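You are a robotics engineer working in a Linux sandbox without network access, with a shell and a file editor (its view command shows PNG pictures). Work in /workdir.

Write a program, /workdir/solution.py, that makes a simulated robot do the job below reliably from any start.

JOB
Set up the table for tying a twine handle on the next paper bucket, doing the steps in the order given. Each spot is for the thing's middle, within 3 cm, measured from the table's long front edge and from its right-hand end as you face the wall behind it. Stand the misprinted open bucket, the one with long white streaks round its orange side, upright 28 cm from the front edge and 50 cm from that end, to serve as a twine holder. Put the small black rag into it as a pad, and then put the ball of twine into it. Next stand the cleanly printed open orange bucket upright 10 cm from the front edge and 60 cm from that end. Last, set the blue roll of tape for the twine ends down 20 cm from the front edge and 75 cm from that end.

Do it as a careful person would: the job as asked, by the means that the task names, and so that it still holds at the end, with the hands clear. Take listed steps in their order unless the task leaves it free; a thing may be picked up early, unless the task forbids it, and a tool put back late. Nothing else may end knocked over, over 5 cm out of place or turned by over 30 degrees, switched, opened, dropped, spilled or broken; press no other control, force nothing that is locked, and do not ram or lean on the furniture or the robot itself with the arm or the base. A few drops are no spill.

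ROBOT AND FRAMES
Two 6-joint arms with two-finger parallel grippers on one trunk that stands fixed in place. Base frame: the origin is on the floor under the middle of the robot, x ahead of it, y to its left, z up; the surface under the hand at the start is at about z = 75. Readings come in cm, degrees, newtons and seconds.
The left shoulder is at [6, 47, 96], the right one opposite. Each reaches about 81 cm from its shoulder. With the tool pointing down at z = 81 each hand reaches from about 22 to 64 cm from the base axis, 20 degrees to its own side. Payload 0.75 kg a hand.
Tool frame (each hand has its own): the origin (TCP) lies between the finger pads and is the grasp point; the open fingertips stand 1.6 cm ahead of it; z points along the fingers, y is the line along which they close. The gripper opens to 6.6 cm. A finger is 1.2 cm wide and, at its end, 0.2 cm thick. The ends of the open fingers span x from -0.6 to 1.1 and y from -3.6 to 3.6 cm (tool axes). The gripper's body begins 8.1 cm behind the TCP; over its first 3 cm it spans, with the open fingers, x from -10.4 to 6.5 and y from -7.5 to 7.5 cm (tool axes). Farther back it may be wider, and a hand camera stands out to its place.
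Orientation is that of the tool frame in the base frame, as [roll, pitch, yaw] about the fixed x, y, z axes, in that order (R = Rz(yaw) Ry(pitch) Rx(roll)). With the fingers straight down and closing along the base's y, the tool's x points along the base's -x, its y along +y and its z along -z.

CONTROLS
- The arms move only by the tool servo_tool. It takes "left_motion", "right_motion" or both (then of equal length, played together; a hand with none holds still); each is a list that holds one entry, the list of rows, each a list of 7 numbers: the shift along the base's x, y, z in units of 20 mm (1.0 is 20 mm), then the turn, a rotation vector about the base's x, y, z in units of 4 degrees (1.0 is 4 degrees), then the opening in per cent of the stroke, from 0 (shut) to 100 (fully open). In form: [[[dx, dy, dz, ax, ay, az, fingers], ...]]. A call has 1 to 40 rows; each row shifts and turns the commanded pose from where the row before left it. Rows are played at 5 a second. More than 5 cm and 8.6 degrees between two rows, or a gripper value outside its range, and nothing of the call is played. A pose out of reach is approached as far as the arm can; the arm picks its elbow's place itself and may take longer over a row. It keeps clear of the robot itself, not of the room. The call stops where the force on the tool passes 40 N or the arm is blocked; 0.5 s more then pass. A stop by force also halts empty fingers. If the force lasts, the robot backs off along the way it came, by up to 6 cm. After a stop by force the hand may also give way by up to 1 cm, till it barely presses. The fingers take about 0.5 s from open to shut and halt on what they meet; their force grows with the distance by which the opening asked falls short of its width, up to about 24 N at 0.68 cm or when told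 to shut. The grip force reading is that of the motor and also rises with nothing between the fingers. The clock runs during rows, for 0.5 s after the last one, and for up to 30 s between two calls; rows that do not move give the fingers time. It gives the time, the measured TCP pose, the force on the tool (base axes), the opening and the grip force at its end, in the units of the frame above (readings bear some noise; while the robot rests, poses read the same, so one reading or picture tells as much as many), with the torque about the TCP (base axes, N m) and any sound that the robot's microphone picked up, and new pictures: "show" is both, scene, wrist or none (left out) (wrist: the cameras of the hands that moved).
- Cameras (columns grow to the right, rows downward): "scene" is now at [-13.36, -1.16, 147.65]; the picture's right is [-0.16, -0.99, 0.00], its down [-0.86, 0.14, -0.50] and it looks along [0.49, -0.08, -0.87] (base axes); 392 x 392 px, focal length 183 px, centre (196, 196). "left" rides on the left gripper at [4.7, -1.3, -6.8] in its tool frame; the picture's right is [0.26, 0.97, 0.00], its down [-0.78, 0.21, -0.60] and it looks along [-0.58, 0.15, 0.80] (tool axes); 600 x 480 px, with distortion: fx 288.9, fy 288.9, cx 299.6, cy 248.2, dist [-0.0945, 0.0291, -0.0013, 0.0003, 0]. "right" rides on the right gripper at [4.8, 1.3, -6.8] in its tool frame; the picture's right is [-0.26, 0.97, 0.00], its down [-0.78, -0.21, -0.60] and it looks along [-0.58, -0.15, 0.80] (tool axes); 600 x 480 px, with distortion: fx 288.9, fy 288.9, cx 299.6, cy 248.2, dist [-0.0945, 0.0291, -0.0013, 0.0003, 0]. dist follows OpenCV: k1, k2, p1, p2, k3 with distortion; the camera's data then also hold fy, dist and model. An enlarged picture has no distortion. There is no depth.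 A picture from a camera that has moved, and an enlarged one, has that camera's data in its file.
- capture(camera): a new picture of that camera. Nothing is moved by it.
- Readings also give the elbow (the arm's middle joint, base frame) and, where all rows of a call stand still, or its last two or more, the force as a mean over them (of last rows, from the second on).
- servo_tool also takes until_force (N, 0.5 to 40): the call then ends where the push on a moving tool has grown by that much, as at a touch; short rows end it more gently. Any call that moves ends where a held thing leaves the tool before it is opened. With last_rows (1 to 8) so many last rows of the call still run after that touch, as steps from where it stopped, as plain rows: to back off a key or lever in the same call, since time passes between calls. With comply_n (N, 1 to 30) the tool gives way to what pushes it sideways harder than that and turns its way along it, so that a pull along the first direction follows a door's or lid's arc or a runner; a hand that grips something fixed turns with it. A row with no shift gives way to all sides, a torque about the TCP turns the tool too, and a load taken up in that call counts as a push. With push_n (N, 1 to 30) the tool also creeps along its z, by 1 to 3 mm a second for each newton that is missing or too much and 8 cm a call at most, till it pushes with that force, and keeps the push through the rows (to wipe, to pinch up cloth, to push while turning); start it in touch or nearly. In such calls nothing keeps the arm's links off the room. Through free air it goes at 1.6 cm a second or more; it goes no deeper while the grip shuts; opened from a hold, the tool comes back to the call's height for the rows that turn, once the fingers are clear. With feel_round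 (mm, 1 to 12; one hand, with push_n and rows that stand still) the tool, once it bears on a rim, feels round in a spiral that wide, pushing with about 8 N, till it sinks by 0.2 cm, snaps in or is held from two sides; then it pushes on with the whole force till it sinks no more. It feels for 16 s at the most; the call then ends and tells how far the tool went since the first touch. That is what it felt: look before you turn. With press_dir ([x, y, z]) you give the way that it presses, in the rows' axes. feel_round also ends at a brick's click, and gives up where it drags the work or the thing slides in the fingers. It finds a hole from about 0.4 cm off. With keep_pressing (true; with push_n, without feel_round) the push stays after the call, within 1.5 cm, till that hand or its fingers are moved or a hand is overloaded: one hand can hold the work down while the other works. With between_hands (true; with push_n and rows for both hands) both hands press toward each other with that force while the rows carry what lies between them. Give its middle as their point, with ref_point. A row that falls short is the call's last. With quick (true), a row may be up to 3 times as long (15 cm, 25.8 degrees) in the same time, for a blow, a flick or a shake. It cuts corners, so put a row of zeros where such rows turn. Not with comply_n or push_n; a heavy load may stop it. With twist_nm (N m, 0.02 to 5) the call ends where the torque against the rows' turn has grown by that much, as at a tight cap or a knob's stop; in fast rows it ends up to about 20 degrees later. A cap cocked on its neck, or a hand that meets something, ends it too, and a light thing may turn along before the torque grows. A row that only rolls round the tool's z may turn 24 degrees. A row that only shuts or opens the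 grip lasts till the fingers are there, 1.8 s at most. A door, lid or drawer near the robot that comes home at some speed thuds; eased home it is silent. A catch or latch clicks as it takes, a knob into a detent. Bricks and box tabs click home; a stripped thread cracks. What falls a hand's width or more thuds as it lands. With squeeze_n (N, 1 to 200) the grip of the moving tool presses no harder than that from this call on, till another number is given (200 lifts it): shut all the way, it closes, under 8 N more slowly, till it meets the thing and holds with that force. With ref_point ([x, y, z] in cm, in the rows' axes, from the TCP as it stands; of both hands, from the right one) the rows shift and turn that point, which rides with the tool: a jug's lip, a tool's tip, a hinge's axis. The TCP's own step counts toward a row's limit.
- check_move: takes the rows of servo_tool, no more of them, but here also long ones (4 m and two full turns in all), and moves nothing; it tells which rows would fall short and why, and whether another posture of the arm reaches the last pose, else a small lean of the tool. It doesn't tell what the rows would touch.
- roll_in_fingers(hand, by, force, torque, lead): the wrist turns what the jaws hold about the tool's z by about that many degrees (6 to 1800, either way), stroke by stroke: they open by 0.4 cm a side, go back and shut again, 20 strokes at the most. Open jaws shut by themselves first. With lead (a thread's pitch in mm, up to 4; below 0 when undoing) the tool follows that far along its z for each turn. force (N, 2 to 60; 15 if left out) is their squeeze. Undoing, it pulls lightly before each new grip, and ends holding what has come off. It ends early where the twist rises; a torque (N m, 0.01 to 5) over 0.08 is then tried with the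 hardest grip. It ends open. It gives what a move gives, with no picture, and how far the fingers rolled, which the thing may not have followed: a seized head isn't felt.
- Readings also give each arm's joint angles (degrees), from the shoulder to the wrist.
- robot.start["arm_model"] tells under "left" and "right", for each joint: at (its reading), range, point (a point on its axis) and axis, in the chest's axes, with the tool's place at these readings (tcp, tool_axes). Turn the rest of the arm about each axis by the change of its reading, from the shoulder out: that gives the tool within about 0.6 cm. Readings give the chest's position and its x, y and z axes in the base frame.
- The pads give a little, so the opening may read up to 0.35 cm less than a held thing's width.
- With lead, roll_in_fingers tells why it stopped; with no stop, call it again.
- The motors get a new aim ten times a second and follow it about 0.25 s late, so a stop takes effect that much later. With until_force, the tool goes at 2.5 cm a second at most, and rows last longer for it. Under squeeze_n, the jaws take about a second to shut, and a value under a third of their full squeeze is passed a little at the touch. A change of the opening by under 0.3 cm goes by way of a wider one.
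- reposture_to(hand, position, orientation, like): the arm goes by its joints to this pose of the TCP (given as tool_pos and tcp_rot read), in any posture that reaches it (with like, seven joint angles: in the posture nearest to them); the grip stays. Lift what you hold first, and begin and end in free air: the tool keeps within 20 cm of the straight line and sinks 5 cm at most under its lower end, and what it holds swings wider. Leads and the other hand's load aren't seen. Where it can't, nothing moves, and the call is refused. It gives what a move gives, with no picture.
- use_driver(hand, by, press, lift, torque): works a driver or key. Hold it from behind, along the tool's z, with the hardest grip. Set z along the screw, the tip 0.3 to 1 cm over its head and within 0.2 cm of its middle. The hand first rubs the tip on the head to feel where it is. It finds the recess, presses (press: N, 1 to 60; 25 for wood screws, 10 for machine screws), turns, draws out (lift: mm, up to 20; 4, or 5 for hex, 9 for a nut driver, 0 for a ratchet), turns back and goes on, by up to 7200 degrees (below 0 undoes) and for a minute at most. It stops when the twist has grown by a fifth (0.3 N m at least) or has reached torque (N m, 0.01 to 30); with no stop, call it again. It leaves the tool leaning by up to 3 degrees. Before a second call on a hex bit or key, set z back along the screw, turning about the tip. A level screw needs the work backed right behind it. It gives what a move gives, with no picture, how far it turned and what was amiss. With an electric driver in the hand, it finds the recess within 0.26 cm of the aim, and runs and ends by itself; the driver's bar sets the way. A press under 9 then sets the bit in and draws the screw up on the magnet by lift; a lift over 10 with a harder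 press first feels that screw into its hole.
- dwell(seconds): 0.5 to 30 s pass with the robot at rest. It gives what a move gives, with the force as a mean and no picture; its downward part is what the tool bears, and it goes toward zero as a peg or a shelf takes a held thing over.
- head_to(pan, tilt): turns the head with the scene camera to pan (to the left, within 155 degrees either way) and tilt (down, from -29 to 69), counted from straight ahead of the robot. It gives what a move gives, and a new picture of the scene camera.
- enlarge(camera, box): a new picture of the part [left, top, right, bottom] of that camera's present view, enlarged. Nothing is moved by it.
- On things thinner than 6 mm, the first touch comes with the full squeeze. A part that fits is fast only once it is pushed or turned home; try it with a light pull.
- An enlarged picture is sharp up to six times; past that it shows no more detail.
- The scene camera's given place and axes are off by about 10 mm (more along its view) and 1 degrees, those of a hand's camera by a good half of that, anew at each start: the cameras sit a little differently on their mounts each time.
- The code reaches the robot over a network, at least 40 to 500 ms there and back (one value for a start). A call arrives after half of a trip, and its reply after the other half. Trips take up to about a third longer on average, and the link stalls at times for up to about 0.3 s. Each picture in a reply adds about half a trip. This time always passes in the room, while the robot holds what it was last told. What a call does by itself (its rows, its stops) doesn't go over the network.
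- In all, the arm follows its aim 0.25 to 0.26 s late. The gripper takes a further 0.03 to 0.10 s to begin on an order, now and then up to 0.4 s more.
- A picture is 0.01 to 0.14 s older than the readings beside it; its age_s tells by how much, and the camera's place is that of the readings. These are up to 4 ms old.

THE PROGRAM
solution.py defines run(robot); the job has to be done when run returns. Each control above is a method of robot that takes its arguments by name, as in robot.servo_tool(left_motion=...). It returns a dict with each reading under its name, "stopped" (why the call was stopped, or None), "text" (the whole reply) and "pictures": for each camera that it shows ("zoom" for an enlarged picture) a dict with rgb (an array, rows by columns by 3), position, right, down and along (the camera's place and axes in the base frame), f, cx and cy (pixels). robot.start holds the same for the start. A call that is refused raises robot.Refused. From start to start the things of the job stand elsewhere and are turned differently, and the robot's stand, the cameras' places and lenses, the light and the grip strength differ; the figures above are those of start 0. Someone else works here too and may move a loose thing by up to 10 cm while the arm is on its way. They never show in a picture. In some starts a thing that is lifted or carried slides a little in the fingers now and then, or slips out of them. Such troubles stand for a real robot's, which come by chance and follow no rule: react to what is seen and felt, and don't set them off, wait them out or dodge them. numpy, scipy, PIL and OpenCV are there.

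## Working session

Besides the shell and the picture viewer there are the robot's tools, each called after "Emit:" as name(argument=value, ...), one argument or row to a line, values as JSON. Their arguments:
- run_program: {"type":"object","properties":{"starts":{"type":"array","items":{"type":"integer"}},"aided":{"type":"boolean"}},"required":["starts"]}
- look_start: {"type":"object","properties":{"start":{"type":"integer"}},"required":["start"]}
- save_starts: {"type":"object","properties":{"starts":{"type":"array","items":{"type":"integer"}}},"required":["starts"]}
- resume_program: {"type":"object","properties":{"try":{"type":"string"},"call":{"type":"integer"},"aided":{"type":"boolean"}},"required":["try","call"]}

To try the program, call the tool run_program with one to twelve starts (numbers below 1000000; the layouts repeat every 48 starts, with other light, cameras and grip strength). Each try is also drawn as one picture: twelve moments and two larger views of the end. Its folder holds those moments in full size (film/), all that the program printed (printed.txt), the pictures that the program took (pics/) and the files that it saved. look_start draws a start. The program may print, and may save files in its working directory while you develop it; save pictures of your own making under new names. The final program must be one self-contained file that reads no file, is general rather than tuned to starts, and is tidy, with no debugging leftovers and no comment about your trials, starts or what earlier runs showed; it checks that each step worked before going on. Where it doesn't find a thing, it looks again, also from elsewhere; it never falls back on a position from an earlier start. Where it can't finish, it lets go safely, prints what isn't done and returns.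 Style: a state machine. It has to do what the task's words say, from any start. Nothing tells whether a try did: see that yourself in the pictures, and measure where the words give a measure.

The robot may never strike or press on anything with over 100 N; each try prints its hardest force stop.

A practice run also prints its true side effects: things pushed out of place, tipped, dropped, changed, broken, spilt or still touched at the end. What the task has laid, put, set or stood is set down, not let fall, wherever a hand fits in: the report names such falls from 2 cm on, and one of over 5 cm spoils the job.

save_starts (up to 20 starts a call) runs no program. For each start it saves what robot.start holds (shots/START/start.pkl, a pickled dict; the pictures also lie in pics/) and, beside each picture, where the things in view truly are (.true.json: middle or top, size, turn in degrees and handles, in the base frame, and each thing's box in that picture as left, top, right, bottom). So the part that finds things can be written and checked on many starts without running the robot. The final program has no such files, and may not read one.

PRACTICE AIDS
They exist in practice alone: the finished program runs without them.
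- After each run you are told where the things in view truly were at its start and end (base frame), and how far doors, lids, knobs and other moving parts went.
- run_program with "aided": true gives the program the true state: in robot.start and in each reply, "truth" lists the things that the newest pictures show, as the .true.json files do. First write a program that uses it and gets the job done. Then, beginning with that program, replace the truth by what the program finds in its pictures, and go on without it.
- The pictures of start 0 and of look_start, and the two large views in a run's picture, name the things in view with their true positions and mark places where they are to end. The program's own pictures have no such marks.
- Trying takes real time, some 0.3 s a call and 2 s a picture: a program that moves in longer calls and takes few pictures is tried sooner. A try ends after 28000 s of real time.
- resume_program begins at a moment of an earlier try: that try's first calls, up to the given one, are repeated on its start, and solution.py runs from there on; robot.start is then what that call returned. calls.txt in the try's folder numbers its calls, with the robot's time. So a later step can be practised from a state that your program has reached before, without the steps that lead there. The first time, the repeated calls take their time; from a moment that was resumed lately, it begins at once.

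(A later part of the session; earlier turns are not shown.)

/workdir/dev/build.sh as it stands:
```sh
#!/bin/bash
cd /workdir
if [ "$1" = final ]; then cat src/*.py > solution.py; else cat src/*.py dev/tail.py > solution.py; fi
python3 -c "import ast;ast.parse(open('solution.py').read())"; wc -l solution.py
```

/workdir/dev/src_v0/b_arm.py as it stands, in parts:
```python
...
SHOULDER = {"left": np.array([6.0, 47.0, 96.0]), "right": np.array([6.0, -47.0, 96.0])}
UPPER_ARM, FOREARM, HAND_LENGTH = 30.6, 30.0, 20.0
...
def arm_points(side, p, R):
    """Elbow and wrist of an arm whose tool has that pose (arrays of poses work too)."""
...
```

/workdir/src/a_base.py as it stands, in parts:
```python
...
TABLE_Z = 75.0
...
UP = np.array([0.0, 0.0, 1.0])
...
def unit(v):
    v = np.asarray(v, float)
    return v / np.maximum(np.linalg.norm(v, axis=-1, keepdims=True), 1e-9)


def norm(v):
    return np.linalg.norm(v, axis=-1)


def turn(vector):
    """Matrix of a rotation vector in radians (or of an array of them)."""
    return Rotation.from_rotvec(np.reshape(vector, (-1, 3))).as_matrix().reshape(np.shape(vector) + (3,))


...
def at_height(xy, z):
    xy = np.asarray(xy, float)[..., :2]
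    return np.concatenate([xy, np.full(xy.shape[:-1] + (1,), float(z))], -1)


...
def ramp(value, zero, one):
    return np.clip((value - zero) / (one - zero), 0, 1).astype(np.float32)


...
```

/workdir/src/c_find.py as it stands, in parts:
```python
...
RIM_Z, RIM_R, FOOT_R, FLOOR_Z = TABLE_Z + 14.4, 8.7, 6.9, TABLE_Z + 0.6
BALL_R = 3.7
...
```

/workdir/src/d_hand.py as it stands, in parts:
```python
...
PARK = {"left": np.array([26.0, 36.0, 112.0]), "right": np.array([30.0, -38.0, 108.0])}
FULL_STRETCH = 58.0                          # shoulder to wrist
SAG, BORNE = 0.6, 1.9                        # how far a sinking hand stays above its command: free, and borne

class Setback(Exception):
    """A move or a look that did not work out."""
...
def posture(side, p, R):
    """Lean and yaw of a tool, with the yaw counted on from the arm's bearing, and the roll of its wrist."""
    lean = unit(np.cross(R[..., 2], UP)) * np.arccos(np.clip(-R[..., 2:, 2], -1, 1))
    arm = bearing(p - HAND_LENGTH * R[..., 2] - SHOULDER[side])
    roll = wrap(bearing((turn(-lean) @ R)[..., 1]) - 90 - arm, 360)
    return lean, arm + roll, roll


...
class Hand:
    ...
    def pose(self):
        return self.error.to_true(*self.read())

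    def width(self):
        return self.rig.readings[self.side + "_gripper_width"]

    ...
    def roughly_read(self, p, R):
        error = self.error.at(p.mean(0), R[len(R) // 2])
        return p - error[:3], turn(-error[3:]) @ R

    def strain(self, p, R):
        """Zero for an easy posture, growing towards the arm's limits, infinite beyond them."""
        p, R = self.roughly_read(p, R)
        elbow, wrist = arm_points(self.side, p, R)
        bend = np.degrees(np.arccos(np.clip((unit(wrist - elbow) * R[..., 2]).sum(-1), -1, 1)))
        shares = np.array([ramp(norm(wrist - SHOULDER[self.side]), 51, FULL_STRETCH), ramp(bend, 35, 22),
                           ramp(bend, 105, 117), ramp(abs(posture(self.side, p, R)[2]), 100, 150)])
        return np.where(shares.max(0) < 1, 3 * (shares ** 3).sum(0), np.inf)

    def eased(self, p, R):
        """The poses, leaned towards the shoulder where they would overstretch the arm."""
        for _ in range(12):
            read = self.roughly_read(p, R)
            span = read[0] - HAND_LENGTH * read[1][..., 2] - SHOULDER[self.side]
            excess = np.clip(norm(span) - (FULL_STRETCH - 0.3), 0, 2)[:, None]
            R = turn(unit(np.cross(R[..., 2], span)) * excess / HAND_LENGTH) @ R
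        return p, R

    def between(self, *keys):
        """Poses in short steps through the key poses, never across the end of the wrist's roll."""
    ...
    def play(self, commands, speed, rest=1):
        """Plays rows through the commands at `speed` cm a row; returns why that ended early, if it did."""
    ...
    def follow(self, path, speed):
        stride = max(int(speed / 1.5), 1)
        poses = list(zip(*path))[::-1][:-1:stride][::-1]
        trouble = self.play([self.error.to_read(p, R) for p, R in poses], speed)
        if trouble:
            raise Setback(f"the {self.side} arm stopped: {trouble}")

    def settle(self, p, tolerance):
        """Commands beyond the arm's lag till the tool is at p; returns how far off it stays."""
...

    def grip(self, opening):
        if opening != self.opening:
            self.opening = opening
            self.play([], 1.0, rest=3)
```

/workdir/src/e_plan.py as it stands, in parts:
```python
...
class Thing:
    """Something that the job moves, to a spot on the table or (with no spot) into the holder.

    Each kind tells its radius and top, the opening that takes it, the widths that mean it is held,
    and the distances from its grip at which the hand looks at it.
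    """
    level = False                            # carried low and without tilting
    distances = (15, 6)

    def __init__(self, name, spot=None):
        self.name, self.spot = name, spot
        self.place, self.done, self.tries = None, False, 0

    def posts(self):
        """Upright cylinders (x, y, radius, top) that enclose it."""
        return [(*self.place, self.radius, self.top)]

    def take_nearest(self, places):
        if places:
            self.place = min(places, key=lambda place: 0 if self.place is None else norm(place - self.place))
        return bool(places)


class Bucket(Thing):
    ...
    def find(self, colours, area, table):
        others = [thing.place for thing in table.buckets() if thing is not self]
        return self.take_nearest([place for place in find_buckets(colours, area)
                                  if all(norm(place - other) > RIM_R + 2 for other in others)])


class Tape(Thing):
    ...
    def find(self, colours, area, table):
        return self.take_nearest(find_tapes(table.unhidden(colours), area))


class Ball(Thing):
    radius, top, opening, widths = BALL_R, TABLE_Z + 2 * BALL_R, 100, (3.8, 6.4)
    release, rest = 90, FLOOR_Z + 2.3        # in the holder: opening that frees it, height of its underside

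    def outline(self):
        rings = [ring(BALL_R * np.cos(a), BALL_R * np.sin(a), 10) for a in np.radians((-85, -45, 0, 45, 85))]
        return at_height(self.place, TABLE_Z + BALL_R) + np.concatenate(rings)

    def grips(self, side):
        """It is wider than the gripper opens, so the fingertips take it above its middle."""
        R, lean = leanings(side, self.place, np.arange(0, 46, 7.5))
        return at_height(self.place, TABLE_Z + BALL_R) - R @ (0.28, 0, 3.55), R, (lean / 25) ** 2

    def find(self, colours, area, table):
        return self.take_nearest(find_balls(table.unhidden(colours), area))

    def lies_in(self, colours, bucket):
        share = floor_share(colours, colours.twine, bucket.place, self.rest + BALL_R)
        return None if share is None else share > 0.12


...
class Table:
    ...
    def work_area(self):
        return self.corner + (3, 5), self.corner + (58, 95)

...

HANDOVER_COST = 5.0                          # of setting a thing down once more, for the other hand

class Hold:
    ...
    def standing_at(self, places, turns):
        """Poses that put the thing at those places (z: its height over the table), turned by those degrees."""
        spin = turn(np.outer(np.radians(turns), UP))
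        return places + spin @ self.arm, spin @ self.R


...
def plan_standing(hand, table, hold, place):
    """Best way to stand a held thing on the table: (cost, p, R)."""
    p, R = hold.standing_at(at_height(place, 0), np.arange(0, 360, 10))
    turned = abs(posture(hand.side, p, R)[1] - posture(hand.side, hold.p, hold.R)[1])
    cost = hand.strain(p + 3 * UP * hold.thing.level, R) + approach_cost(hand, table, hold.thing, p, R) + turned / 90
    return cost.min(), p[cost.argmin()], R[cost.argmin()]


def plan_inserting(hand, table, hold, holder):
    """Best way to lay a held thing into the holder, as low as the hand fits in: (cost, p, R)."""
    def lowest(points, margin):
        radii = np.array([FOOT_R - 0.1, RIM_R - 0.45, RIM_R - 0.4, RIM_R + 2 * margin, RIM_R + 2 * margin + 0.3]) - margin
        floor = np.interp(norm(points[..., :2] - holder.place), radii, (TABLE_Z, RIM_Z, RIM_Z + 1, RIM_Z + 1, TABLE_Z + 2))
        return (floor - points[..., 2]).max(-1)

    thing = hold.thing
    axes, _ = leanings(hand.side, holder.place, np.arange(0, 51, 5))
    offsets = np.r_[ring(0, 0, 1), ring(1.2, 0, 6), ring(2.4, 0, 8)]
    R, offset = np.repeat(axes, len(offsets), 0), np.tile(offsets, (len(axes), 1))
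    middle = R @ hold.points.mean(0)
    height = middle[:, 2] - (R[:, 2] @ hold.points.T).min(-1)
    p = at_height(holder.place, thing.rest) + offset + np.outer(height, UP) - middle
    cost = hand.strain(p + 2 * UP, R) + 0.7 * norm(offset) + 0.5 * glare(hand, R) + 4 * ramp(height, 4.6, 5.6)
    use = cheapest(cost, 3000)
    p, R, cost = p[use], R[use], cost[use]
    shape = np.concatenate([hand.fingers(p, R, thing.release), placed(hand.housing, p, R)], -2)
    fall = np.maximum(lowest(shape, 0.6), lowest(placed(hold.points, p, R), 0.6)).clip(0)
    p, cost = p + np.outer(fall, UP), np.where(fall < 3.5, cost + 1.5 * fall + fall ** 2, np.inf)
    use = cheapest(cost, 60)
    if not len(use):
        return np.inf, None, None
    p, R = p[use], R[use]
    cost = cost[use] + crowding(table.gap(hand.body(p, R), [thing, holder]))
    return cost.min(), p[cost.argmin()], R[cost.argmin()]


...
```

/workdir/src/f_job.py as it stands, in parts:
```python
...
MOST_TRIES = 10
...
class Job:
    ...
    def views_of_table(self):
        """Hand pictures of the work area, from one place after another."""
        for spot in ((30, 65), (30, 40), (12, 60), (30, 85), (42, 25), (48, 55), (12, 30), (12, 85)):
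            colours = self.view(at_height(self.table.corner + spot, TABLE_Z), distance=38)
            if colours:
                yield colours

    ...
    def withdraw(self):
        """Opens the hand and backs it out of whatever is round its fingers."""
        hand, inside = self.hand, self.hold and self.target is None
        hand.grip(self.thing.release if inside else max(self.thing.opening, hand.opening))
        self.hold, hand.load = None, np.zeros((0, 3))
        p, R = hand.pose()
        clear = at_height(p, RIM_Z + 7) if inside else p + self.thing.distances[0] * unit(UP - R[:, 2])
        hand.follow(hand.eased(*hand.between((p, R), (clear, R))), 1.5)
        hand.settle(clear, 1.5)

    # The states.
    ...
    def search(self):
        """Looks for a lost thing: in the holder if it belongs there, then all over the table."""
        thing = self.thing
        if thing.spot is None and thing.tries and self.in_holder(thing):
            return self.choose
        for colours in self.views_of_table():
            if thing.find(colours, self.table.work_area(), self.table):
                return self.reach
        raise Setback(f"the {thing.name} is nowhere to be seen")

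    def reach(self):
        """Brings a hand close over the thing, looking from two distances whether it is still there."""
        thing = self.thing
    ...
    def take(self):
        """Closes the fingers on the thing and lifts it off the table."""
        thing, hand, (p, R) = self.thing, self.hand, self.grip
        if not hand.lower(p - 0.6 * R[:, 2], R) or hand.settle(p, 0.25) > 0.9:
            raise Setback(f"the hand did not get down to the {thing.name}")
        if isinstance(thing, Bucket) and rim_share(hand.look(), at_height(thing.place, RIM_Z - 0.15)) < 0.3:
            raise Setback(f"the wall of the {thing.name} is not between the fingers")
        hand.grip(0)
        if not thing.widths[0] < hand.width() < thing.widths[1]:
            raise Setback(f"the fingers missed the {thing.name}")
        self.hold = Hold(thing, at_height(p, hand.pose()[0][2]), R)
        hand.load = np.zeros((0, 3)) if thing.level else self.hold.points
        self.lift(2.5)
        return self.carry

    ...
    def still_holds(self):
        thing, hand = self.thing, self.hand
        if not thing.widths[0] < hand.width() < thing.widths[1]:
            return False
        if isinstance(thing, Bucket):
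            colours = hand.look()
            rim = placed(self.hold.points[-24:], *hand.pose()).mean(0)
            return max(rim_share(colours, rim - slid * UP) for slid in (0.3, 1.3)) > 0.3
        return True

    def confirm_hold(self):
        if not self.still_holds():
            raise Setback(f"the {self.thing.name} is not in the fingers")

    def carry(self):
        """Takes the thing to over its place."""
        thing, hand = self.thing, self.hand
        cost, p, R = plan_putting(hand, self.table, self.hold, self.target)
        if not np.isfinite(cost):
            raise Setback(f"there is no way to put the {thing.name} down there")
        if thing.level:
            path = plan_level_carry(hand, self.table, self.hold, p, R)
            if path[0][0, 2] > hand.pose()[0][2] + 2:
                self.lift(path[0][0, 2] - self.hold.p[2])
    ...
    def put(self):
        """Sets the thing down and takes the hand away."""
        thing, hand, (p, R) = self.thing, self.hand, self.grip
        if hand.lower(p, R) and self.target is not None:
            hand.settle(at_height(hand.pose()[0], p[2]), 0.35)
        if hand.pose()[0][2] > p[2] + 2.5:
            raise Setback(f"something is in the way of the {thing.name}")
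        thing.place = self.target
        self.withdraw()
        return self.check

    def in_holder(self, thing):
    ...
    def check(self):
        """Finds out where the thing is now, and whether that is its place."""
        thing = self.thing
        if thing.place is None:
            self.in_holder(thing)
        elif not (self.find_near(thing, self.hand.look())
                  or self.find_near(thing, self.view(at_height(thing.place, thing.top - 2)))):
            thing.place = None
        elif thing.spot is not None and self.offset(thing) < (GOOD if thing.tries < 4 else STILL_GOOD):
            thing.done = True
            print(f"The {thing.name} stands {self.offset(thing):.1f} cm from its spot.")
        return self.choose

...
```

View /workdir/dev/m1.png

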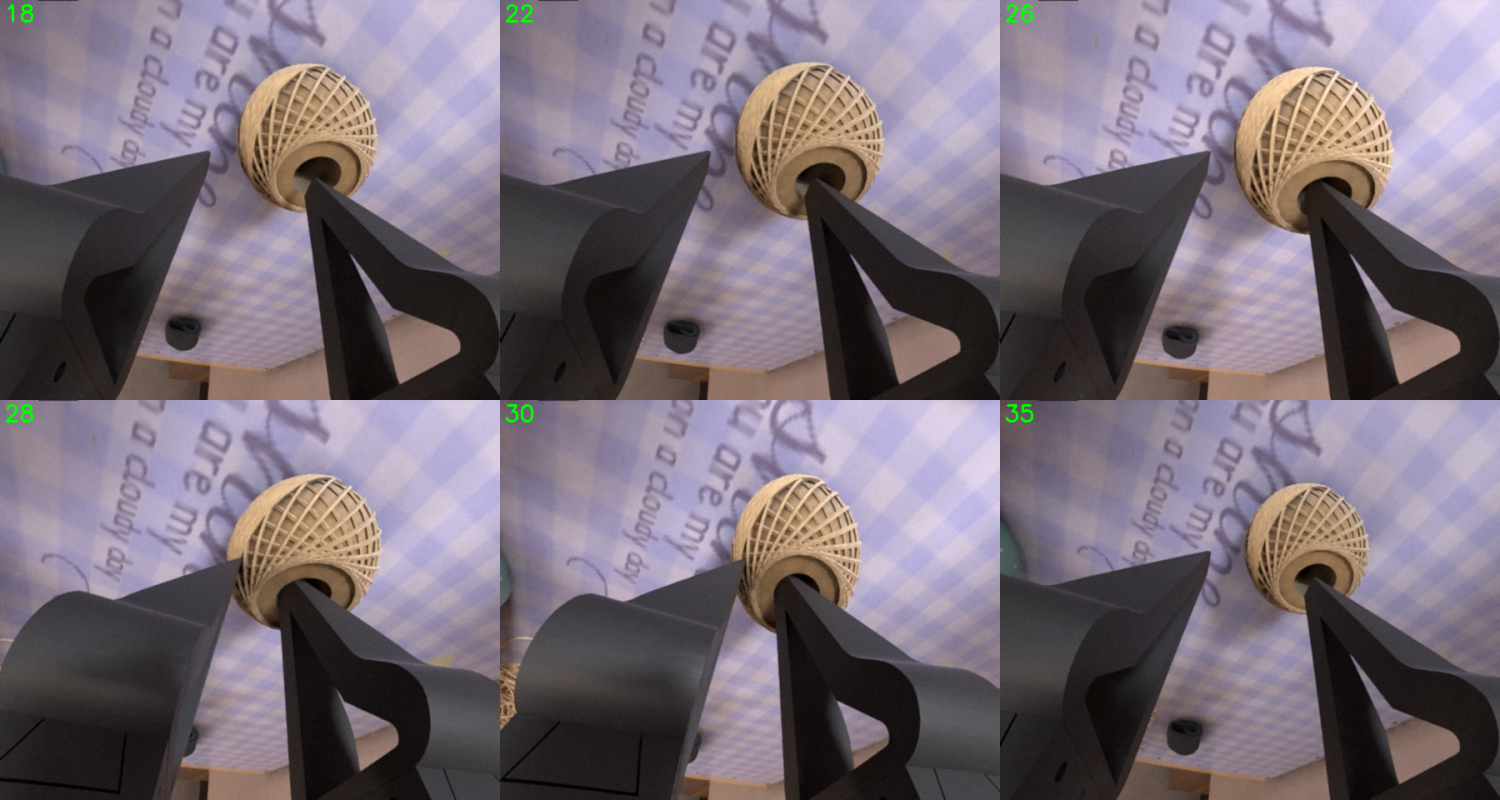

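```bash
cd /workdir; python3 - <<'E'
import re
def sub(f,a,b):
    s=open(f).read(); assert s.count(a)==1,(f,a,s.count(a)); open(f,'w').write(s.replace(a,b))
D='src/d_hand.py'; P='src/e_plan.py'; J='src/f_job.py'
sub(D,'''        """The poses, leaned towards the shoulder where they would overstretch the arm."""
        for _ in range(12):
            read = self.roughly_read(p, R)
            span = read[0] - HAND_LENGTH * read[1][..., 2] - SHOULDER[self.side]
            excess = np.clip(norm(span) - (FULL_STRETCH - 0.3), 0, 2)[:, None]
            R = turn(unit(np.cross(R[..., 2], span)) * excess / HAND_LENGTH) @ R
        return p, R
''','''        """The poses, leaned where they would overstretch the arm or overbend its wrist."""
        for _ in range(12):
            span, forearm, bend = self.stretch(*self.roughly_read(p, R))
            too_far = np.clip(norm(span) - (FULL_STRETCH - 0.3), 0, 2)[:, None] / HAND_LENGTH
            too_bent = np.radians(np.clip(bend - (FULL_BEND - 1), 0, 4))[:, None]
            R = turn(unit(np.cross(R[..., 2], span)) * too_far + unit(np.cross(R[..., 2], forearm)) * too_bent) @ R
        return p, R
''')
sub(D,'''    def strain(self, p, R):
        """Zero for an easy posture, growing towards the arm's limits, infinite beyond them."""
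        p, R = self.roughly_read(p, R)
        elbow, wrist = arm_points(self.side, p, R)
        bend = np.degrees(np.arccos(np.clip((unit(wrist - elbow) * R[..., 2]).sum(-1), -1, 1)))
        shares = np.array([ramp(norm(wrist - SHOULDER[self.side]), 51, FULL_STRETCH), ramp(bend, 35, 22),
                           ramp(bend, 105, 117), ramp(abs(posture(self.side, p, R)[2]), 100, 150)])
''','''    def stretch(self, p, R):
        """The line from shoulder to wrist, the forearm's direction, and the bend of the wrist in degrees."""
        elbow, wrist = arm_points(self.side, p, R)
        forearm = unit(wrist - elbow)
        return wrist - SHOULDER[self.side], forearm, np.degrees(np.arccos((forearm * R[..., 2]).sum(-1).clip(-1, 1)))

    def strain(self, p, R):
        """Zero for an easy posture, growing towards the arm's limits, infinite beyond them."""
        p, R = self.roughly_read(p, R)
        span, _, bend = self.stretch(p, R)
        shares = np.array([ramp(norm(span), 51, FULL_STRETCH), ramp(bend, 35, 22), ramp(bend, 105, FULL_BEND),
                           ramp(abs(posture(self.side, p, R)[2]), 100, 150)])
''')
sub(D,'''FULL_STRETCH = 58.0                          # shoulder to wrist
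''','''FULL_STRETCH, FULL_BEND = 58.0, 117.0        # from shoulder to wrist; of the wrist, in degrees
''')
sub(D,'''    def grip(self, opening):
        if opening != self.opening:
            self.opening = opening
            self.play([], 1.0, rest=3)
''','''    def unload(self):
        """Takes the arm's push off what the hand has come down on, so that it does not sink as it opens."""
        self.play([(at_height(self.command[0], self.read()[0][2] + 1), self.command[1])], 1.0)

    def grip(self, opening):
        """Moves the fingers, once more if a stop has halted them; returns the width that they reach."""
        self.opening = opening
        if self.play([], 1.0, rest=3):
            self.play([], 1.0, rest=3)
        return self.width()
''')
sub(P,'''    radius, top, opening, widths = BALL_R, TABLE_Z + 2 * BALL_R, 100, (3.8, 6.4)
    release, rest = 90, FLOOR_Z + 2.3        # in the holder: opening that frees it, height of its underside
''','''    radius, top, opening, widths = BALL_R, TABLE_Z + 2 * BALL_R, 100, (4.55, 6.4)
    release, rest = 100, FLOOR_Z + 2.3       # in the holder: opening that frees it, height of its underside
    slack = 0.6
''')
sub(P,'''R @ (0.28, 0, 3.55), R''','''R @ (0.28, 0, 3.4), R''')
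sub(P,'''    distances = (15, 6)

    def __init__''','''    slack = 0.0                              # how far over its rest it is let go, to come out of the fingertips
    distances = (15, 6)

    def __init__''')
sub(P,"p, R = hold.standing_at(at_height(place, 0), np.arange(0, 360, 10))","p, R = hold.standing_at(at_height(place, hold.thing.slack), np.arange(0, 360, 10))")
sub(P,"p, cost = p + np.outer(fall, UP), np.where","p, cost = p + np.outer(fall.clip(thing.slack), UP), np.where")
sub(P,"HANDOVER_COST = 5.0 ","HANDOVER_COST = 7.0 ")
sub(J,'''        hand, inside = self.hand, self.hold and self.target is None
        hand.grip(self.thing.release if inside else max(self.thing.opening, hand.opening))
        self.hold, hand.load = None, np.zeros((0, 3))
        p, R = hand.pose()
        clear = at_height(p, RIM_Z + 7) if inside else p + self.thing.distances[0] * unit(UP - R[:, 2])
        hand.follow(hand.eased(*hand.between((p, R), (clear, R))), 1.5)
        hand.settle(clear, 1.5)
''','''        thing, hand = self.thing, self.hand
        inside = thing.spot is None and norm(hand.pose()[0][:2] - self.holder.place) < RIM_R
        hand.grip(thing.release if inside else thing.opening)
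        self.hold, hand.load = None, np.zeros((0, 3))
        if isinstance(thing, Ball) and hand.pose()[0][2] < thing.top + 7:
            self.shed()
        p, R = hand.pose()
        away, height = (UP, RIM_Z + 7) if inside else (unit(UP - R[:, 2]), thing.top + 11)
        if p[2] < height - 2:
            clear = p + away * (height - p[2]) / away[2]
            hand.follow(hand.eased(*hand.between((p, R), (clear, R))), 1.5)
            hand.settle(clear, 1.5)

    def shed(self):
        """Lifts the open fingers just off the ball, and works them if it is wedged between their tips."""
        hand = self.hand
        hand.settle(hand.pose()[0] + 1.8 * UP, 0.5)
        for _ in range(3):
            if hand.grip(60) < self.thing.widths[0]:
                return
            hand.grip(100)
''')
sub(J,'''        if thing.spot is None and thing.tries and self.in_holder(thing):
            return self.choose
        for colours in self.views_of_table():
            if thing.find(colours, self.table.work_area(), self.table):
                return self.reach
        raise Setback(f"the {thing.name} is nowhere to be seen")
''','''        if thing.spot is None and thing.tries and self.in_holder(thing):
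            return self.choose
        for colours in self.views_of_table():
            if thing.find(colours, self.table.work_area(), self.table):
                return self.reach
        print(f"The {thing.name} is nowhere to be seen.")
        thing.tries += MOST_TRIES // 2
        return self.choose if thing.tries < MOST_TRIES else self.give_up
''')
sub(J,'''        hand.grip(0)
        if not thing.widths[0] < hand.width() < thing.widths[1]:
            raise''','''        if not thing.widths[0] < hand.grip(0) < thing.widths[1]:
            raise''')
sub(J,'''        thing.place = self.target
        self.withdraw()''','''        if not thing.level:
            hand.unload()
        thing.place = self.target
        self.withdraw()''')
sub(J,'''        if thing.place is None:
            self.in_holder(thing)
        elif''','''        if thing.place is None:
            if thing.spot is None:
                self.in_holder(thing)
        elif''')
E
dev/build.sh
```

```text
1621 solution.py
```

Emit:
run_program(
  starts=[0,2,3,12],
  aided=true,
)

```text
start 0: the program ran to its end; ended at 309 s after 160 calls; force stops 0; side effects: none; picture: runs/016_start0/film.png
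truly, at the start (base frame, cm): misprinted bucket middle [29.0, -2.0, 82.2], turned -90.0 degrees; work table middle [56.4, 66.4, 37.5], turned -90.0 degrees; rag middle [60.3, -28.0, 76.3], its own corners [[58.6, -23.7, 76.4], [61.0, -33.3, 76.4], [60.5, -32.7, 75.3], [58.1, -23.0, 75.3]], 33% lying open; ball of twine middle [53.9, 12.7, 78.6], turned 126.0 degrees; blank bucket middle [28.5, 18.1, 82.2], turned 7.0 degrees; masking tape middle [54.7, 31.6, 76.2], turned 104.0 degrees; finished bucket middle [37.0, 52.9, 96.1], turned 60.0 degrees; finished bucket middle [37.0, 52.9, 95.2], turned 50.0 degrees; finished bucket middle [37.0, 52.9, 94.3], turned 70.0 degrees; finished bucket middle [37.0, 52.9, 93.5], turned 40.0 degrees; finished bucket middle [37.0, 52.9, 92.6], turned 80.0 degrees; finished bucket middle [37.0, 52.9, 91.7], turned 60.0 degrees; finished bucket middle [37.0, 52.9, 90.8], turned 30.0 degrees; twine length middle [35.1, -16.6, 75.1]; finished bucket middle [37.0, 52.9, 90.0], turned 70.0 degrees; finished bucket middle [37.0, 52.9, 89.1], turned 50.0 degrees
truly, at the end (base frame, cm): misprinted bucket middle [47.9, -3.1, 82.2], turned -89.0 degrees; work table middle [56.4, 66.4, 37.5], turned -90.0 degrees; rag middle [47.7, -3.7, 76.9], its own corners [[43.6, -6.8, 77.2], [52.5, -2.5, 76.8], [52.1, -1.0, 76.1], [43.8, -7.1, 76.2]], 36% lying open; ball of twine middle [50.3, -5.6, 80.5], turned 173.0 degrees; blank bucket middle [30.3, 7.5, 82.2], turned 4.0 degrees; masking tape middle [39.8, 22.4, 76.2], turned 94.0 degrees; finished bucket middle [37.0, 52.9, 96.1], turned 60.0 degrees; finished bucket middle [37.0, 52.9, 95.2], turned 50.0 degrees; finished bucket middle [37.0, 52.9, 94.3], turned 70.0 degrees; finished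 bucket middle [37.0, 52.9, 93.5], turned 40.0 degrees; finished bucket middle [37.0, 52.9, 92.6], turned 80.0 degrees; finished bucket middle [37.0, 52.9, 91.7], turned 60.0 degrees; finished bucket middle [37.0, 52.9, 90.8], turned 30.0 degrees; finished bucket middle [37.0, 52.9, 90.0], turned 70.0 degrees; finished bucket middle [37.0, 52.9, 89.1], turned 50.0 degrees; finished bucket middle [37.0, 52.9, 88.2], turned 90.0 degrees
The misprinted bucket stands 0.7 cm from its spot.
The rag is in the holder.
The ball of twine is in the holder.
The clean bucket stands 0.8 cm from its spot.
The tape is 10 cm from where it was seen.
The tape stands 0.7 cm from its spot.
The table is set up.

start 2: the program ran to its end; ended at 313 s after 126 calls; force stops 0; side effects: none; picture: runs/016_start2/film.png
truly, at the start (base frame, cm): misprinted bucket middle [30.7, 1.2, 82.2], turned 1.0 degrees; work table middle [56.4, 71.4, 37.5], turned -90.0 degrees; rag middle [60.3, -23.0, 76.3], its own corners [[58.6, -18.7, 76.4], [61.0, -28.3, 76.4], [60.5, -27.7, 75.3], [58.1, -18.0, 75.3]], 33% lying open; ball of twine middle [51.1, 17.9, 78.6], turned 2.0 degrees; blank bucket middle [32.6, 23.8, 82.2], turned -5.0 degrees; masking tape middle [53.0, 35.3, 76.2], turned 68.0 degrees; finished bucket middle [37.0, 57.9, 96.1], turned 60.0 degrees; finished bucket middle [37.0, 57.9, 95.2], turned 50.0 degrees; finished bucket middle [37.0, 57.9, 94.3], turned 70.0 degrees; finished bucket middle [37.0, 57.9, 93.5], turned 40.0 degrees; finished bucket middle [37.0, 57.9, 92.6], turned 80.0 degrees; finished bucket middle [37.0, 57.9, 91.7], turned 60.0 degrees; finished bucket middle [37.0, 57.9, 90.8], turned 30.0 degrees; finished bucket middle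 [37.0, 57.9, 90.0], turned 70.0 degrees; finished bucket middle [37.0, 57.9, 89.1], turned 50.0 degrees; finished bucket middle [37.0, 57.9, 88.2], turned 90.0 degrees
truly, at the end (base frame, cm): misprinted bucket middle [48.1, 2.5, 82.2], turned 1.0 degrees; work table middle [56.4, 71.4, 37.5], turned -90.0 degrees; rag middle [28.7, -1.7, 76.2], its own corners [[23.9, 0.5, 75.8], [31.7, -6.0, 76.0], [34.4, -1.5, 75.3], [26.5, 3.0, 75.3]], 47% lying open; ball of twine middle [51.1, 17.9, 78.6], turned 2.0 degrees; blank bucket middle [32.6, 23.8, 82.2], turned -5.0 degrees; masking tape middle [53.0, 35.3, 76.2], turned 68.0 degrees; finished bucket middle [37.0, 57.9, 96.1], turned 60.0 degrees; finished bucket middle [37.0, 57.9, 95.2], turned 50.0 degrees; finished bucket middle [37.0, 57.9, 94.3], turned 70.0 degrees; finished bucket middle [37.0, 57.9, 93.5], turned 40.0 degrees; finished bucket middle [37.0, 57.9, 92.6], turned 80.0 degrees; finished bucket middle [37.0, 57.9, 91.7], turned 60.0 degrees; finished bucket middle [37.0, 57.9, 90.8], turned 30.0 degrees; finished bucket middle [37.0, 57.9, 90.0], turned 70.0 degrees; twine length middle [37.6, -35.1, 77.1]; twine length middle [39.7, -37.0, 77.1]
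The misprinted bucket stands 0.6 cm from its spot.
Setback: the holder does not show.
Setback: the left arm stopped: out of reach.
Setback: the left arm stopped: out of reach.
Setback: the left arm stopped: out of reach.
Setback: the left arm stopped: out of reach.
Setback: the left arm stopped: out of reach.
Setback: the left arm stopped: out of reach.
Setback: the left arm stopped: out of reach.
Setback: the left arm stopped: out of reach.
Not done: the rag is not in its place.
Not done: the ball of twine is not in its place.
Not done: the clean bucket is not in its place.
Not done: the tape is not in its place.

start 3: the program ran to its end; ended at 284 s after 153 calls; force stops 0; side effects: none; picture: runs/016_start3/film.png
truly, at the start (base frame, cm): misprinted bucket middle [34.0, -7.0, 82.2], turned -90.0 degrees; work table middle [61.4, 61.4, 37.5], turned -90.0 degrees; rag middle [65.3, -33.0, 76.3], its own corners [[63.6, -28.7, 76.4], [66.0, -38.3, 76.4], [65.5, -37.7, 75.3], [63.1, -28.0, 75.3]], 33% lying open; ball of twine middle [58.2, 8.9, 78.6], turned -147.0 degrees; blank bucket middle [33.3, 13.3, 82.2], turned 176.0 degrees; masking tape middle [54.5, 23.8, 76.2], turned -98.0 degrees; finished bucket middle [42.0, 47.9, 96.1], turned 60.0 degrees; finished bucket middle [42.0, 47.9, 95.2], turned 50.0 degrees; finished bucket middle [42.0, 47.9, 94.3], turned 70.0 degrees; finished bucket middle [42.0, 47.9, 93.5], turned 40.0 degrees; finished bucket middle [42.0, 47.9, 92.6], turned 80.0 degrees; finished bucket middle [42.0, 47.9, 91.7], turned 60.0 degrees; finished bucket middle [42.0, 47.9, 90.8], turned 30.0 degrees; finished bucket middle [42.0, 47.9, 90.0], turned 70.0 degrees; twine length middle [40.1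, -21.6, 75.1]; finished bucket middle [42.0, 47.9, 89.1], turned 50.0 degrees
truly, at the end (base frame, cm): misprinted bucket middle [52.2, -8.3, 82.2], turned -90.0 degrees; work table middle [61.4, 61.4, 37.5], turned -90.0 degrees; ball of twine middle [52.2, -9.4, 80.4], turned -144.0 degrees; blank bucket middle [34.9, 2.0, 82.2], turned 175.0 degrees; masking tape middle [44.8, 16.8, 76.2], turned -161.0 degrees; finished bucket middle [42.0, 47.9, 96.1], turned 60.0 degrees; finished bucket middle [42.0, 47.9, 95.2], turned 50.0 degrees; finished bucket middle [42.0, 47.9, 94.3], turned 70.0 degrees; finished bucket middle [42.0, 47.9, 93.5], turned 40.0 degrees; finished bucket middle [42.0, 47.9, 92.6], turned 80.0 degrees; finished bucket middle [42.0, 47.9, 91.7], turned 60.0 degrees; finished bucket middle [42.0, 47.9, 90.8], turned 30.0 degrees; finished bucket middle [42.0, 47.9, 90.0], turned 70.0 degrees; finished bucket middle [42.0, 47.9, 89.1], turned 50.0 degrees; finished bucket middle [42.0, 47.9, 88.2], turned 90.0 degrees; finished bucket middle [42.0, 47.9, 87.4], turned 70.0 degrees
The misprinted bucket stands 0.7 cm from its spot.
The rag is in the holder.
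The ball of twine is in the holder.
The clean bucket stands 0.1 cm from its spot.
The tape stands 0.0 cm from its spot.
The table is set up.

start 12: the program ran to its end; ended at 391 s after 140 calls; force stops 0; side effects: none; picture: runs/016_start12/film.png
truly, at the start (base frame, cm): misprinted bucket middle [34.9, 3.4, 82.2], turned -179.0 degrees; work table middle [61.4, 71.4, 37.5], turned -90.0 degrees; rag middle [65.3, -23.0, 76.3], its own corners [[63.6, -18.7, 76.4], [66.0, -28.3, 76.4], [65.5, -27.7, 75.3], [63.1, -18.0, 75.3]], 33% lying open; ball of twine middle [57.0, 20.4, 78.6], turned 91.0 degrees; blank bucket middle [35.3, 25.2, 82.2], turned 109.0 degrees; masking tape middle [58.3, 34.2, 76.2], turned 125.0 degrees; finished bucket middle [42.0, 57.9, 96.1], turned 60.0 degrees; finished bucket middle [42.0, 57.9, 95.2], turned 50.0 degrees; finished bucket middle [42.0, 57.9, 94.3], turned 70.0 degrees; finished bucket middle [42.0, 57.9, 93.5], turned 40.0 degrees; finished bucket middle [42.0, 57.9, 92.6], turned 80.0 degrees; twine length middle [38.2, -19.3, 76.7]; twine length middle [39.3, -20.1, 77.3]; twine length middle [33.7, -18.0, 75.1]; twine length middle [38.3, -19.5, 76.6]; twine length middle [40.1, -11.6, 75.1]
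truly, at the end (base frame, cm): misprinted bucket middle [53.1, 2.5, 82.2], turned -177.0 degrees; work table middle [61.4, 71.4, 37.5], turned -90.0 degrees; rag middle [33.4, -2.0, 76.1], its own corners [[28.8, 0.2, 76.0], [36.9, -6.0, 76.1], [39.6, 1.4, 75.3], [29.9, 2.2, 75.3]], 50% lying open; ball of twine middle [57.0, 20.4, 78.6], turned 91.0 degrees; blank bucket middle [37.2, 17.9, 82.2], turned 110.0 degrees; masking tape middle [58.3, 34.2, 76.2], turned 125.0 degrees; finished bucket middle [42.0, 57.9, 96.1], turned 60.0 degrees; finished bucket middle [42.0, 57.9, 95.2], turned 50.0 degrees; finished bucket middle [42.0, 57.9, 94.3], turned 70.0 degrees; finished bucket middle [42.0, 57.9, 93.5], turned 40.0 degrees; finished bucket middle [42.0, 57.9, 92.6], turned 80.0 degrees; finished bucket middle [42.0, 57.9, 91.7], turned 60.0 degrees; finished bucket middle [42.0, 57.9, 90.8], turned 30.0 degrees; twine length middle [42.6, -35.1, 77.1]; finished bucket middle [42.0, 57.9, 90.0], turned 70.0 degrees; twine length middle [40.6, -28.6, 76.9]
The misprinted bucket stands 0.3 cm from its spot.
Setback: the holder does not show.
Setback: the left arm stopped: out of reach.
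Setback: the left arm stopped: out of reach.
Setback: the left arm stopped: out of reach.
Setback: the left arm stopped: out of reach.
Setback: the left arm stopped: out of reach.
Setback: the left arm stopped: out of reach.
Setback: the left arm stopped: out of reach.
Setback: the left arm stopped: out of reach.
Not done: the rag is not in its place.
Not done: the ball of twine is not in its place.
Not done: the clean bucket is not in its place.
Not done: the tape is not in its place.
```

```bash
cd /workdir; awk '/STATE reach rag/{f=1} f' runs/016_start2/dev.txt | grep -v "look . innov" | cut -c1-190 | head -100
```

```text
28 STATE reach rag {'at': 28, 'centre': [60.3, -23.0, 76.3], 'corners': [[63.9, -27.2, 75.7], [61.4, -17.8, 76.5], [56.2, -18.6, 75.9], [58.8, -28.8, 75.9]]}
28    plan rag right 801 None 4.8s
29   r p[ 59.45 -35.    89.52] ln34 yw-84 lag[-0.48 -0.28  0.24] F[-24.1, 0.4, -1.0] w6.6 t59.8  
30    find rag: True [ 60.07 -23.25] [-0.3   0.95  0.  ] err[-0.23 -0.25] at30 z76.3 tiltNone
31   r p[ 59.71 -30.2   82.27] ln34 yw-85 lag[-0.73 -0.59  0.35] F[-21.1, -3.3, 3.5] w6.6 t62.5  
32    find rag: True [ 60.07 -23.25] [-0.3   0.95  0.  ] err[-0.23 -0.25] at32 z76.3 tiltNone
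32 STATE take rag {'at': 32, 'centre': [60.3, -23.0, 76.3], 'corners': [[63.9, -27.2, 75.7], [61.4, -17.8, 76.5], [56.2, -18.6, 75.9], [58.8, -28.8, 75.9]]}
33   r p[ 59.49 -29.11  80.06] ln34 yw-85 lag[-0.65 -0.49  0.42] F[-20.5, -3.6, 4.6] w6.6 t64.8  
34   r p[ 59.73 -28.01  78.46] ln34 yw-85 lag[-0.72 -0.59  0.39] F[-21.2, -4.7, 6.2] w6.6 t66.4  
35   r p[ 60.03 -27.08  77.33] ln34 yw-85 lag[-0.66 -0.56  0.43] F[-20.7, -4.9, 6.8] w6.6 t67.9  
36   r p[ 60.87 -26.19  77.12] ln34 yw-85 lag[-0.51 -0.56  0.53] F[-25.2, -5.6, 4.8] w6.6 t69.2  
37   r p[ 61.   -26.09  77.29] ln34 yw-85 lag[-0.38 -0.46  0.69] F[-16.5, -4.0, 6.5] w0.97 t71.6  
38   r p[ 60.08 -26.58  78.91] ln33 yw-86 lag[-0.93 -0.5  -1.85] F[13.6, 2.6, -8.6] w0.97 t73.6  
38 STATE carry rag {'at': 38, 'centre': [59.2, -23.0, 77.7], 'corners': [[61.4, -26.1, 76.2], [59.1, -17.6, 77.7], [54.7, -20.8, 76.8], [59.7, -28.4, 78.8]]}
39   r p[ 60.17 -26.74 100.7 ] ln33 yw-88 lag[ 0.08 -0.17 -2.29] F[-4.2, 0.4, -10.3] w0.97 t78.3  
40   r p[ 49.61   3.22 101.64] ln40 yw14 lag[-0.13 -0.23  0.61] F[-5.7, -6.6, 0.9] w0.9 t85.9  
41    find misprinted bucket: False [48.4  2.5]  err[0.3 0. ] at41 z82.2 tilt0
42   r p[ 41.59  -2.04 108.75] ln28 yw-74 lag[ 0.2   0.19 -1.86] F[0.0, -1.3, -9.4] w0.9 t93.4  
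43    find misprinted bucket: False [48.4  2.5]  err[0.3 0. ] at43 z82.2 tilt0
43 SETBACK the holder does not show
43 STATE recover rag {'at': 43, 'centre': [41.2, 1.2, 106.3], 'corners': [[45.6, 1.3, 103.6], [39.9, 6.1, 105.1], [36.8, 2.5, 104.4], [41.5, -4.0, 108.1]]}
43 STATE carry rag {'at': 43, 'centre': [41.2, 1.2, 106.3], 'corners': [[45.6, 1.3, 103.6], [39.9, 6.1, 105.1], [36.8, 2.5, 104.4], [41.5, -4.0, 108.1]]}
44   r p[30.93 -4.63 82.3 ] ln34 yw-55 lag[-0.09 -0.21  1.02] F[3.3, 2.9, 6.2] w0.88 t99.9  
45   look r NO CLOTH
45 STATE put rag {'at': 45, 'centre': [28.8, -1.6, 80.5], 'corners': [[32.4, 0.5, 77.1], [25.8, 2.3, 80.3], [23.8, -2.0, 80.1], [31.7, -6.3, 82.0]]}
46   r p[30.99 -4.83 81.13] ln34 yw-56 lag[ 0.03 -0.25  0.95] F[4.7, 3.3, 5.2] w0.88 t101.8  
47   r p[30.68 -4.96 78.94] ln34 yw-56 lag[-0.32 -0.47  0.76] F[-4.0, -4.8, 6.1] w0.88 t103.3  
48   r p[30.61 -4.97 77.38] ln34 yw-55 lag[-0.42 -0.55  0.7 ] F[-10.6, -10.6, 6.4] w0.88 t104.9  
49   r p[30.36 -5.37 77.33] ln34 yw-56 lag[-0.65 -0.97 -1.05] F[-3.2, -1.4, -7.6] w0.88 t106.2  
49    before release {'at': 49, 'centre': [28.4, -2.0, 76.6], 'corners': [[32.4, -0.1, 75.3], [27.0, 3.9, 75.8], [22.8, -2.3, 75.7], [31.1, -7.1, 77.1]]}
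50   r p[30.4  -5.38 77.37] ln34 yw-56 lag[-0.61 -0.98 -1.01] F[0.6, 0.3, -6.6] w6.58 t107.8  
51   r p[31.28 -9.16 87.7 ] ln32 yw-57 lag[-0.63 -0.67 -1.08] F[-1.4, -0.4, -10.1] w6.58 t110.3  
51 STATE check rag {'at': 51, 'centre': [28.7, -1.7, 76.2], 'corners': [[34.4, -1.5, 75.3], [26.7, 4.2, 76.2], [22.3, -1.7, 76.5], [30.7, -7.9, 76.0]]}
52   look r NO CLOTH
52    find rag: True [28.97 -1.57] [-0.76  0.65  0.  ] err[0.27 0.13] at52 z76.2 tiltNone
52 STATE choose rag {'at': 52, 'centre': [28.7, -1.7, 76.2], 'corners': [[34.4, -1.5, 75.3], [26.7, 4.2, 76.2], [22.3, -1.7, 76.5], [30.7, -7.9, 76.0]]}
53   r p[ 29.97 -37.92 108.07] ln2 yw0 lag[-0.04  0.08  0.05] F[-1.2, 1.7, -10.6] w6.58 t114.5  
54    find misprinted bucket: True [48.4  2.5]  err[0.3 0. ] at54 z82.2 tilt0
54    find clean bucket: True [32.8 23.7]  err[ 0.2 -0.1] at54 z82.2 tilt0
54    find rag: True [28.82 -1.67] [-0.78  0.62  0.  ] err[0.12 0.03] at54 z76.2 tiltNone
54    find ball of twine: True [51.3 17.8]  err[ 0.2 -0.1] at54 z78.6 tilt0
54    find tape: True [53.3 35.2]  err[ 0.3 -0.1] at54 z76.2 tilt0
54 STATE reach rag {'at': 54, 'centre': [28.7, -1.7, 76.2], 'corners': [[34.4, -1.5, 75.3], [26.7, 4.2, 76.2], [22.3, -1.7, 76.5], [30.7, -7.9, 76.0]]}
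54    plan rag left 323 None 1.6s
55   l p[18.14  3.1  89.21] ln34 yw-206 lag[ 0.07  0.69 -0.07] F[0.7, 16.3, 1.2] w6.58 t124.7  
56    find rag: True [28.62 -1.63] [-0.82  0.57  0.  ] err[-0.08  0.07] at56 z76.2 tiltNone
57    TEXT ["left hand out of reach, approached as far as the arm can: row 7 (row 7: the arm would meet the robot's body; short by 1.0 cm and 0.0 degrees)"]
57   l p[22.02  1.53 82.9 ] ln34 yw-203 lag[0. 0. 0.] F[-2.8, 16.0, 6.3] w6.56 t127.4  out of reach
57 SETBACK the left arm stopped: out of reach
57 STATE recover rag {'at': 57, 'centre': [28.7, -1.7, 76.2], 'corners': [[34.4, -1.5, 75.3], [26.7, 4.2, 76.2], [22.3, -1.7, 76.5], [30.7, -7.9, 76.0]]}
57    before release {'at': 57, 'centre': [28.7, -1.7, 76.2], 'corners': [[34.4, -1.5, 75.3], [26.7, 4.2, 76.2], [22.3, -1.7, 76.5], [30.7, -7.9, 76.0]]}
58   l p[22.04  1.5  82.87] ln34 yw-203 lag[ 0.03 -0.03 -0.03] F[-3.1, 13.8, 5.4] w6.56 t128.7  
59   l p[20.52  2.04 86.7 ] ln33 yw-203 lag[ 0.26  0.26 -2.08] F[1.0, 0.8, -9.2] w6.58 t130.6  
59 STATE check rag {'at': 59, 'centre': [28.7, -1.7, 76.2], 'corners': [[34.4, -1.5, 75.3], [26.7, 4.2, 76.2], [22.3, -1.7, 76.5], [30.7, -7.9, 76.0]]}
60    find rag: True [28.61 -1.72] [-0.83  0.55  0.  ] err[-0.09 -0.02] at60 z76.2 tiltNone
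60 STATE choose rag {'at': 60, 'centre': [28.7, -1.7, 76.2], 'corners': [[34.4, -1.5, 75.3], [26.7, 4.2, 76.2], [22.3, -1.7, 76.5], [30.7, -7.9, 76.0]]}
61   l p[ 26.46  35.4  111.59] ln2 yw0 lag[ 0.46 -0.57 -0.41] F[-2.7, -0.5, -10.5] w6.58 t138.3  
62    find misprinted bucket: True [48.4  2.5]  err[0.3 0. ] at62 z82.2 tilt0
62    find clean bucket: True [32.8 23.7]  err[ 0.2 -0.1] at62 z82.2 tilt0
62    find rag: True [28.81 -1.67] [-0.78  0.62  0.  ] err[0.11 0.03] at62 z76.2 tiltNone
62    find ball of twine: True [51.3 17.8]  err[ 0.2 -0.1] at62 z78.6 tilt0
62    find tape: True [53.3 35.2]  err[ 0.3 -0.1] at62 z76.2 tilt0
62 STATE reach rag {'at': 62, 'centre': [28.7, -1.7, 76.2], 'corners': [[34.4, -1.5, 75.3], [26.7, 4.2, 76.2], [22.3, -1.7, 76.5], [30.7, -7.9, 76.0]]}
62    plan rag left 323 None 1.8s
63   l p[18.41  2.58 89.03] ln35 yw-206 lag[ 0.4   0.21 -0.26] F[-1.1, 15.7, 2.2] w6.58 t149.0  
64    find rag: True [28.51 -1.69] [-0.85  0.53  0.  ] err[-0.19  0.01] at64 z76.2 tiltNone
65    TEXT ["left hand out of reach, approached as far as the arm can: row 7 (row 7: the arm would meet the robot's body; short by 0.6 cm and 0.0 degrees)"]
65   l p[22.1   0.46 82.37] ln35 yw-200 lag[0. 0. 0.] F[-3.4, 15.5, 5.7] w6.56 t151.5  out of reach
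65 SETBACK the left arm stopped: out of reach
65 STATE recover rag {'at': 65, 'centre': [28.7, -1.7, 76.2], 'corners': [[34.4, -1.5, 75.3], [26.7, 4.2, 76.2], [22.3, -1.7, 76.5], [30.7, -7.9, 76.0]]}
65    before release {'at': 65, 'centre': [28.7, -1.7, 76.2], 'corners': [[34.4, -1.5, 75.3], [26.7, 4.2, 76.2], [22.3, -1.7, 76.5], [30.7, -7.9, 76.0]]}
66   l p[22.11  0.42 82.34] ln35 yw-200 lag[ 0.02 -0.04 -0.03] F[-2.3, 14.8, 6.5] w6.56 t152.8  
67   l p[20.37  0.92 86.63] ln35 yw-201 lag[ 0.3   0.16 -2.14] F[0.4, 1.7, -9.2] w6.58 t154.7  
67 STATE check rag {'at': 67, 'centre': [28.7, -1.7, 76.2], 'corners': [[34.4, -1.5, 75.3], [26.7, 4.2, 76.2], [22.3, -1.7, 76.5], [30.7, -7.9, 76.0]]}
68    find rag: True [28.62 -1.74] [-0.85  0.53  0.  ] err[-0.08 -0.04] at68 z76.2 tiltNone
68 STATE choose rag {'at': 68, 'centre': [28.7, -1.7, 76.2], 'corners': [[34.4, -1.5, 75.3], [26.7, 4.2, 76.2], [22.3, -1.7, 76.5], [30.7, -7.9, 76.0]]}
69   l p[ 26.38  35.19 111.6 ] ln2 yw-0 lag[ 0.37 -0.77 -0.41] F[-0.9, -0.6, -9.2] w6.58 t162.4  
70    find misprinted bucket: True [48.4  2.5]  err[0.3 0. ] at70 z82.2 tilt0
70    find clean bucket: True [32.8 23.7]  err[ 0.2 -0.1] at70 z82.2 tilt0
70    find rag: True [28.81 -1.67] [-0.78  0.62  0.  ] err[0.11 0.03] at70 z76.2 tiltNone
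70    find ball of twine: True [51.3 17.8]  err[ 0.2 -0.1] at70 z78.6 tilt0
70    find tape: True [53.3 35.2]  err[ 0.3 -0.1] at70 z76.2 tilt0
70 STATE reach rag {'at': 70, 'centre': [28.7, -1.7, 76.2], 'corners': [[34.4, -1.5, 75.3], [26.7, 4.2, 76.2], [22.3, -1.7, 76.5], [30.7, -7.9, 76.0]]}
70    plan rag left 323 None 1.6s
71   l p[18.33  2.44 89.07] ln35 yw-206 lag[ 0.32  0.07 -0.22] F[-1.2, 15.1, 1.8] w6.58 t172.8  
72    find rag: True [28.63 -1.69] [-0.84  0.54  0.  ] err[-0.07  0.01] at72 z76.2 tiltNone
73   l p[22.45  0.27 82.11] ln35 yw-201 lag[-0.12 -0.09  0.19] F[-3.2, 15.9, 7.9] w6.56 t175.6  
74   look l NO CLOTH
74    find rag: True [28.59 -1.73] [-0.83  0.56  0.  ] err[-0.11 -0.03] at74 z76.2 tiltNone
74 STATE take rag {'at': 74, 'centre': [28.7, -1.7, 76.2], 'corners': [[34.4, -1.5, 75.3], [26.7, 4.2, 76.2], [22.3, -1.7, 76.5], [30.7, -7.9, 76.0]]}
75    TEXT ["left hand out of reach, approached as far as the arm can: row 1 (row 1: the arm would meet the robot's body; short by 0.5 cm and 0.0 degrees)"]
75   l p[22.48  0.24 82.09] ln35 yw-201 lag[0. 0. 0.] F[-3.3, 13.7, 7.1] w6.56 t176.9  out of reach
75 SETBACK the left arm stopped: out of reach
75 STATE recover rag {'at': 75, 'centre': [28.7, -1.7, 76.2], 'corners': [[34.4, -1.5, 75.3], [26.7, 4.2, 76.2], [22.3, -1.7, 76.5], [30.7, -7.9, 76.0]]}
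75    before release {'at': 75, 'centre': [28.7, -1.7, 76.2], 'corners': [[34.4, -1.5, 75.3], [26.7, 4.2, 76.2], [22.3, -1.7, 76.5], [30.7, -7.9, 76.0]]}
76   l p[22.51  0.22 82.07] ln35 yw-201 lag[ 0.03 -0.02 -0.03] F[-2.4, 12.2, 6.4] w6.56 t178.2  
77   l p[20.68  0.86 86.67] ln35 yw-201 lag[ 0.28  0.25 -2.1 ] F[1.7, 1.5, -9.9] w6.58 t180.2  
77 STATE check rag {'at': 77, 'centre': [28.7, -1.7, 76.2], 'corners': [[34.4, -1.5, 75.3], [26.7, 4.2, 76.2], [22.3, -1.7, 76.5], [30.7, -7.9, 76.0]]}
78    find rag: True [28.59 -1.76] [-0.85  0.53  0.  ] err[-0.11 -0.06] at78 z76.2 tiltNone
78 STATE choose rag {'at': 78, 'centre': [28.7, -1.7, 76.2], 'corners': [[34.4, -1.5, 75.3], [26.7, 4.2, 76.2], [22.3, -1.7, 76.5], [30.7, -7.9, 76.0]]}
```

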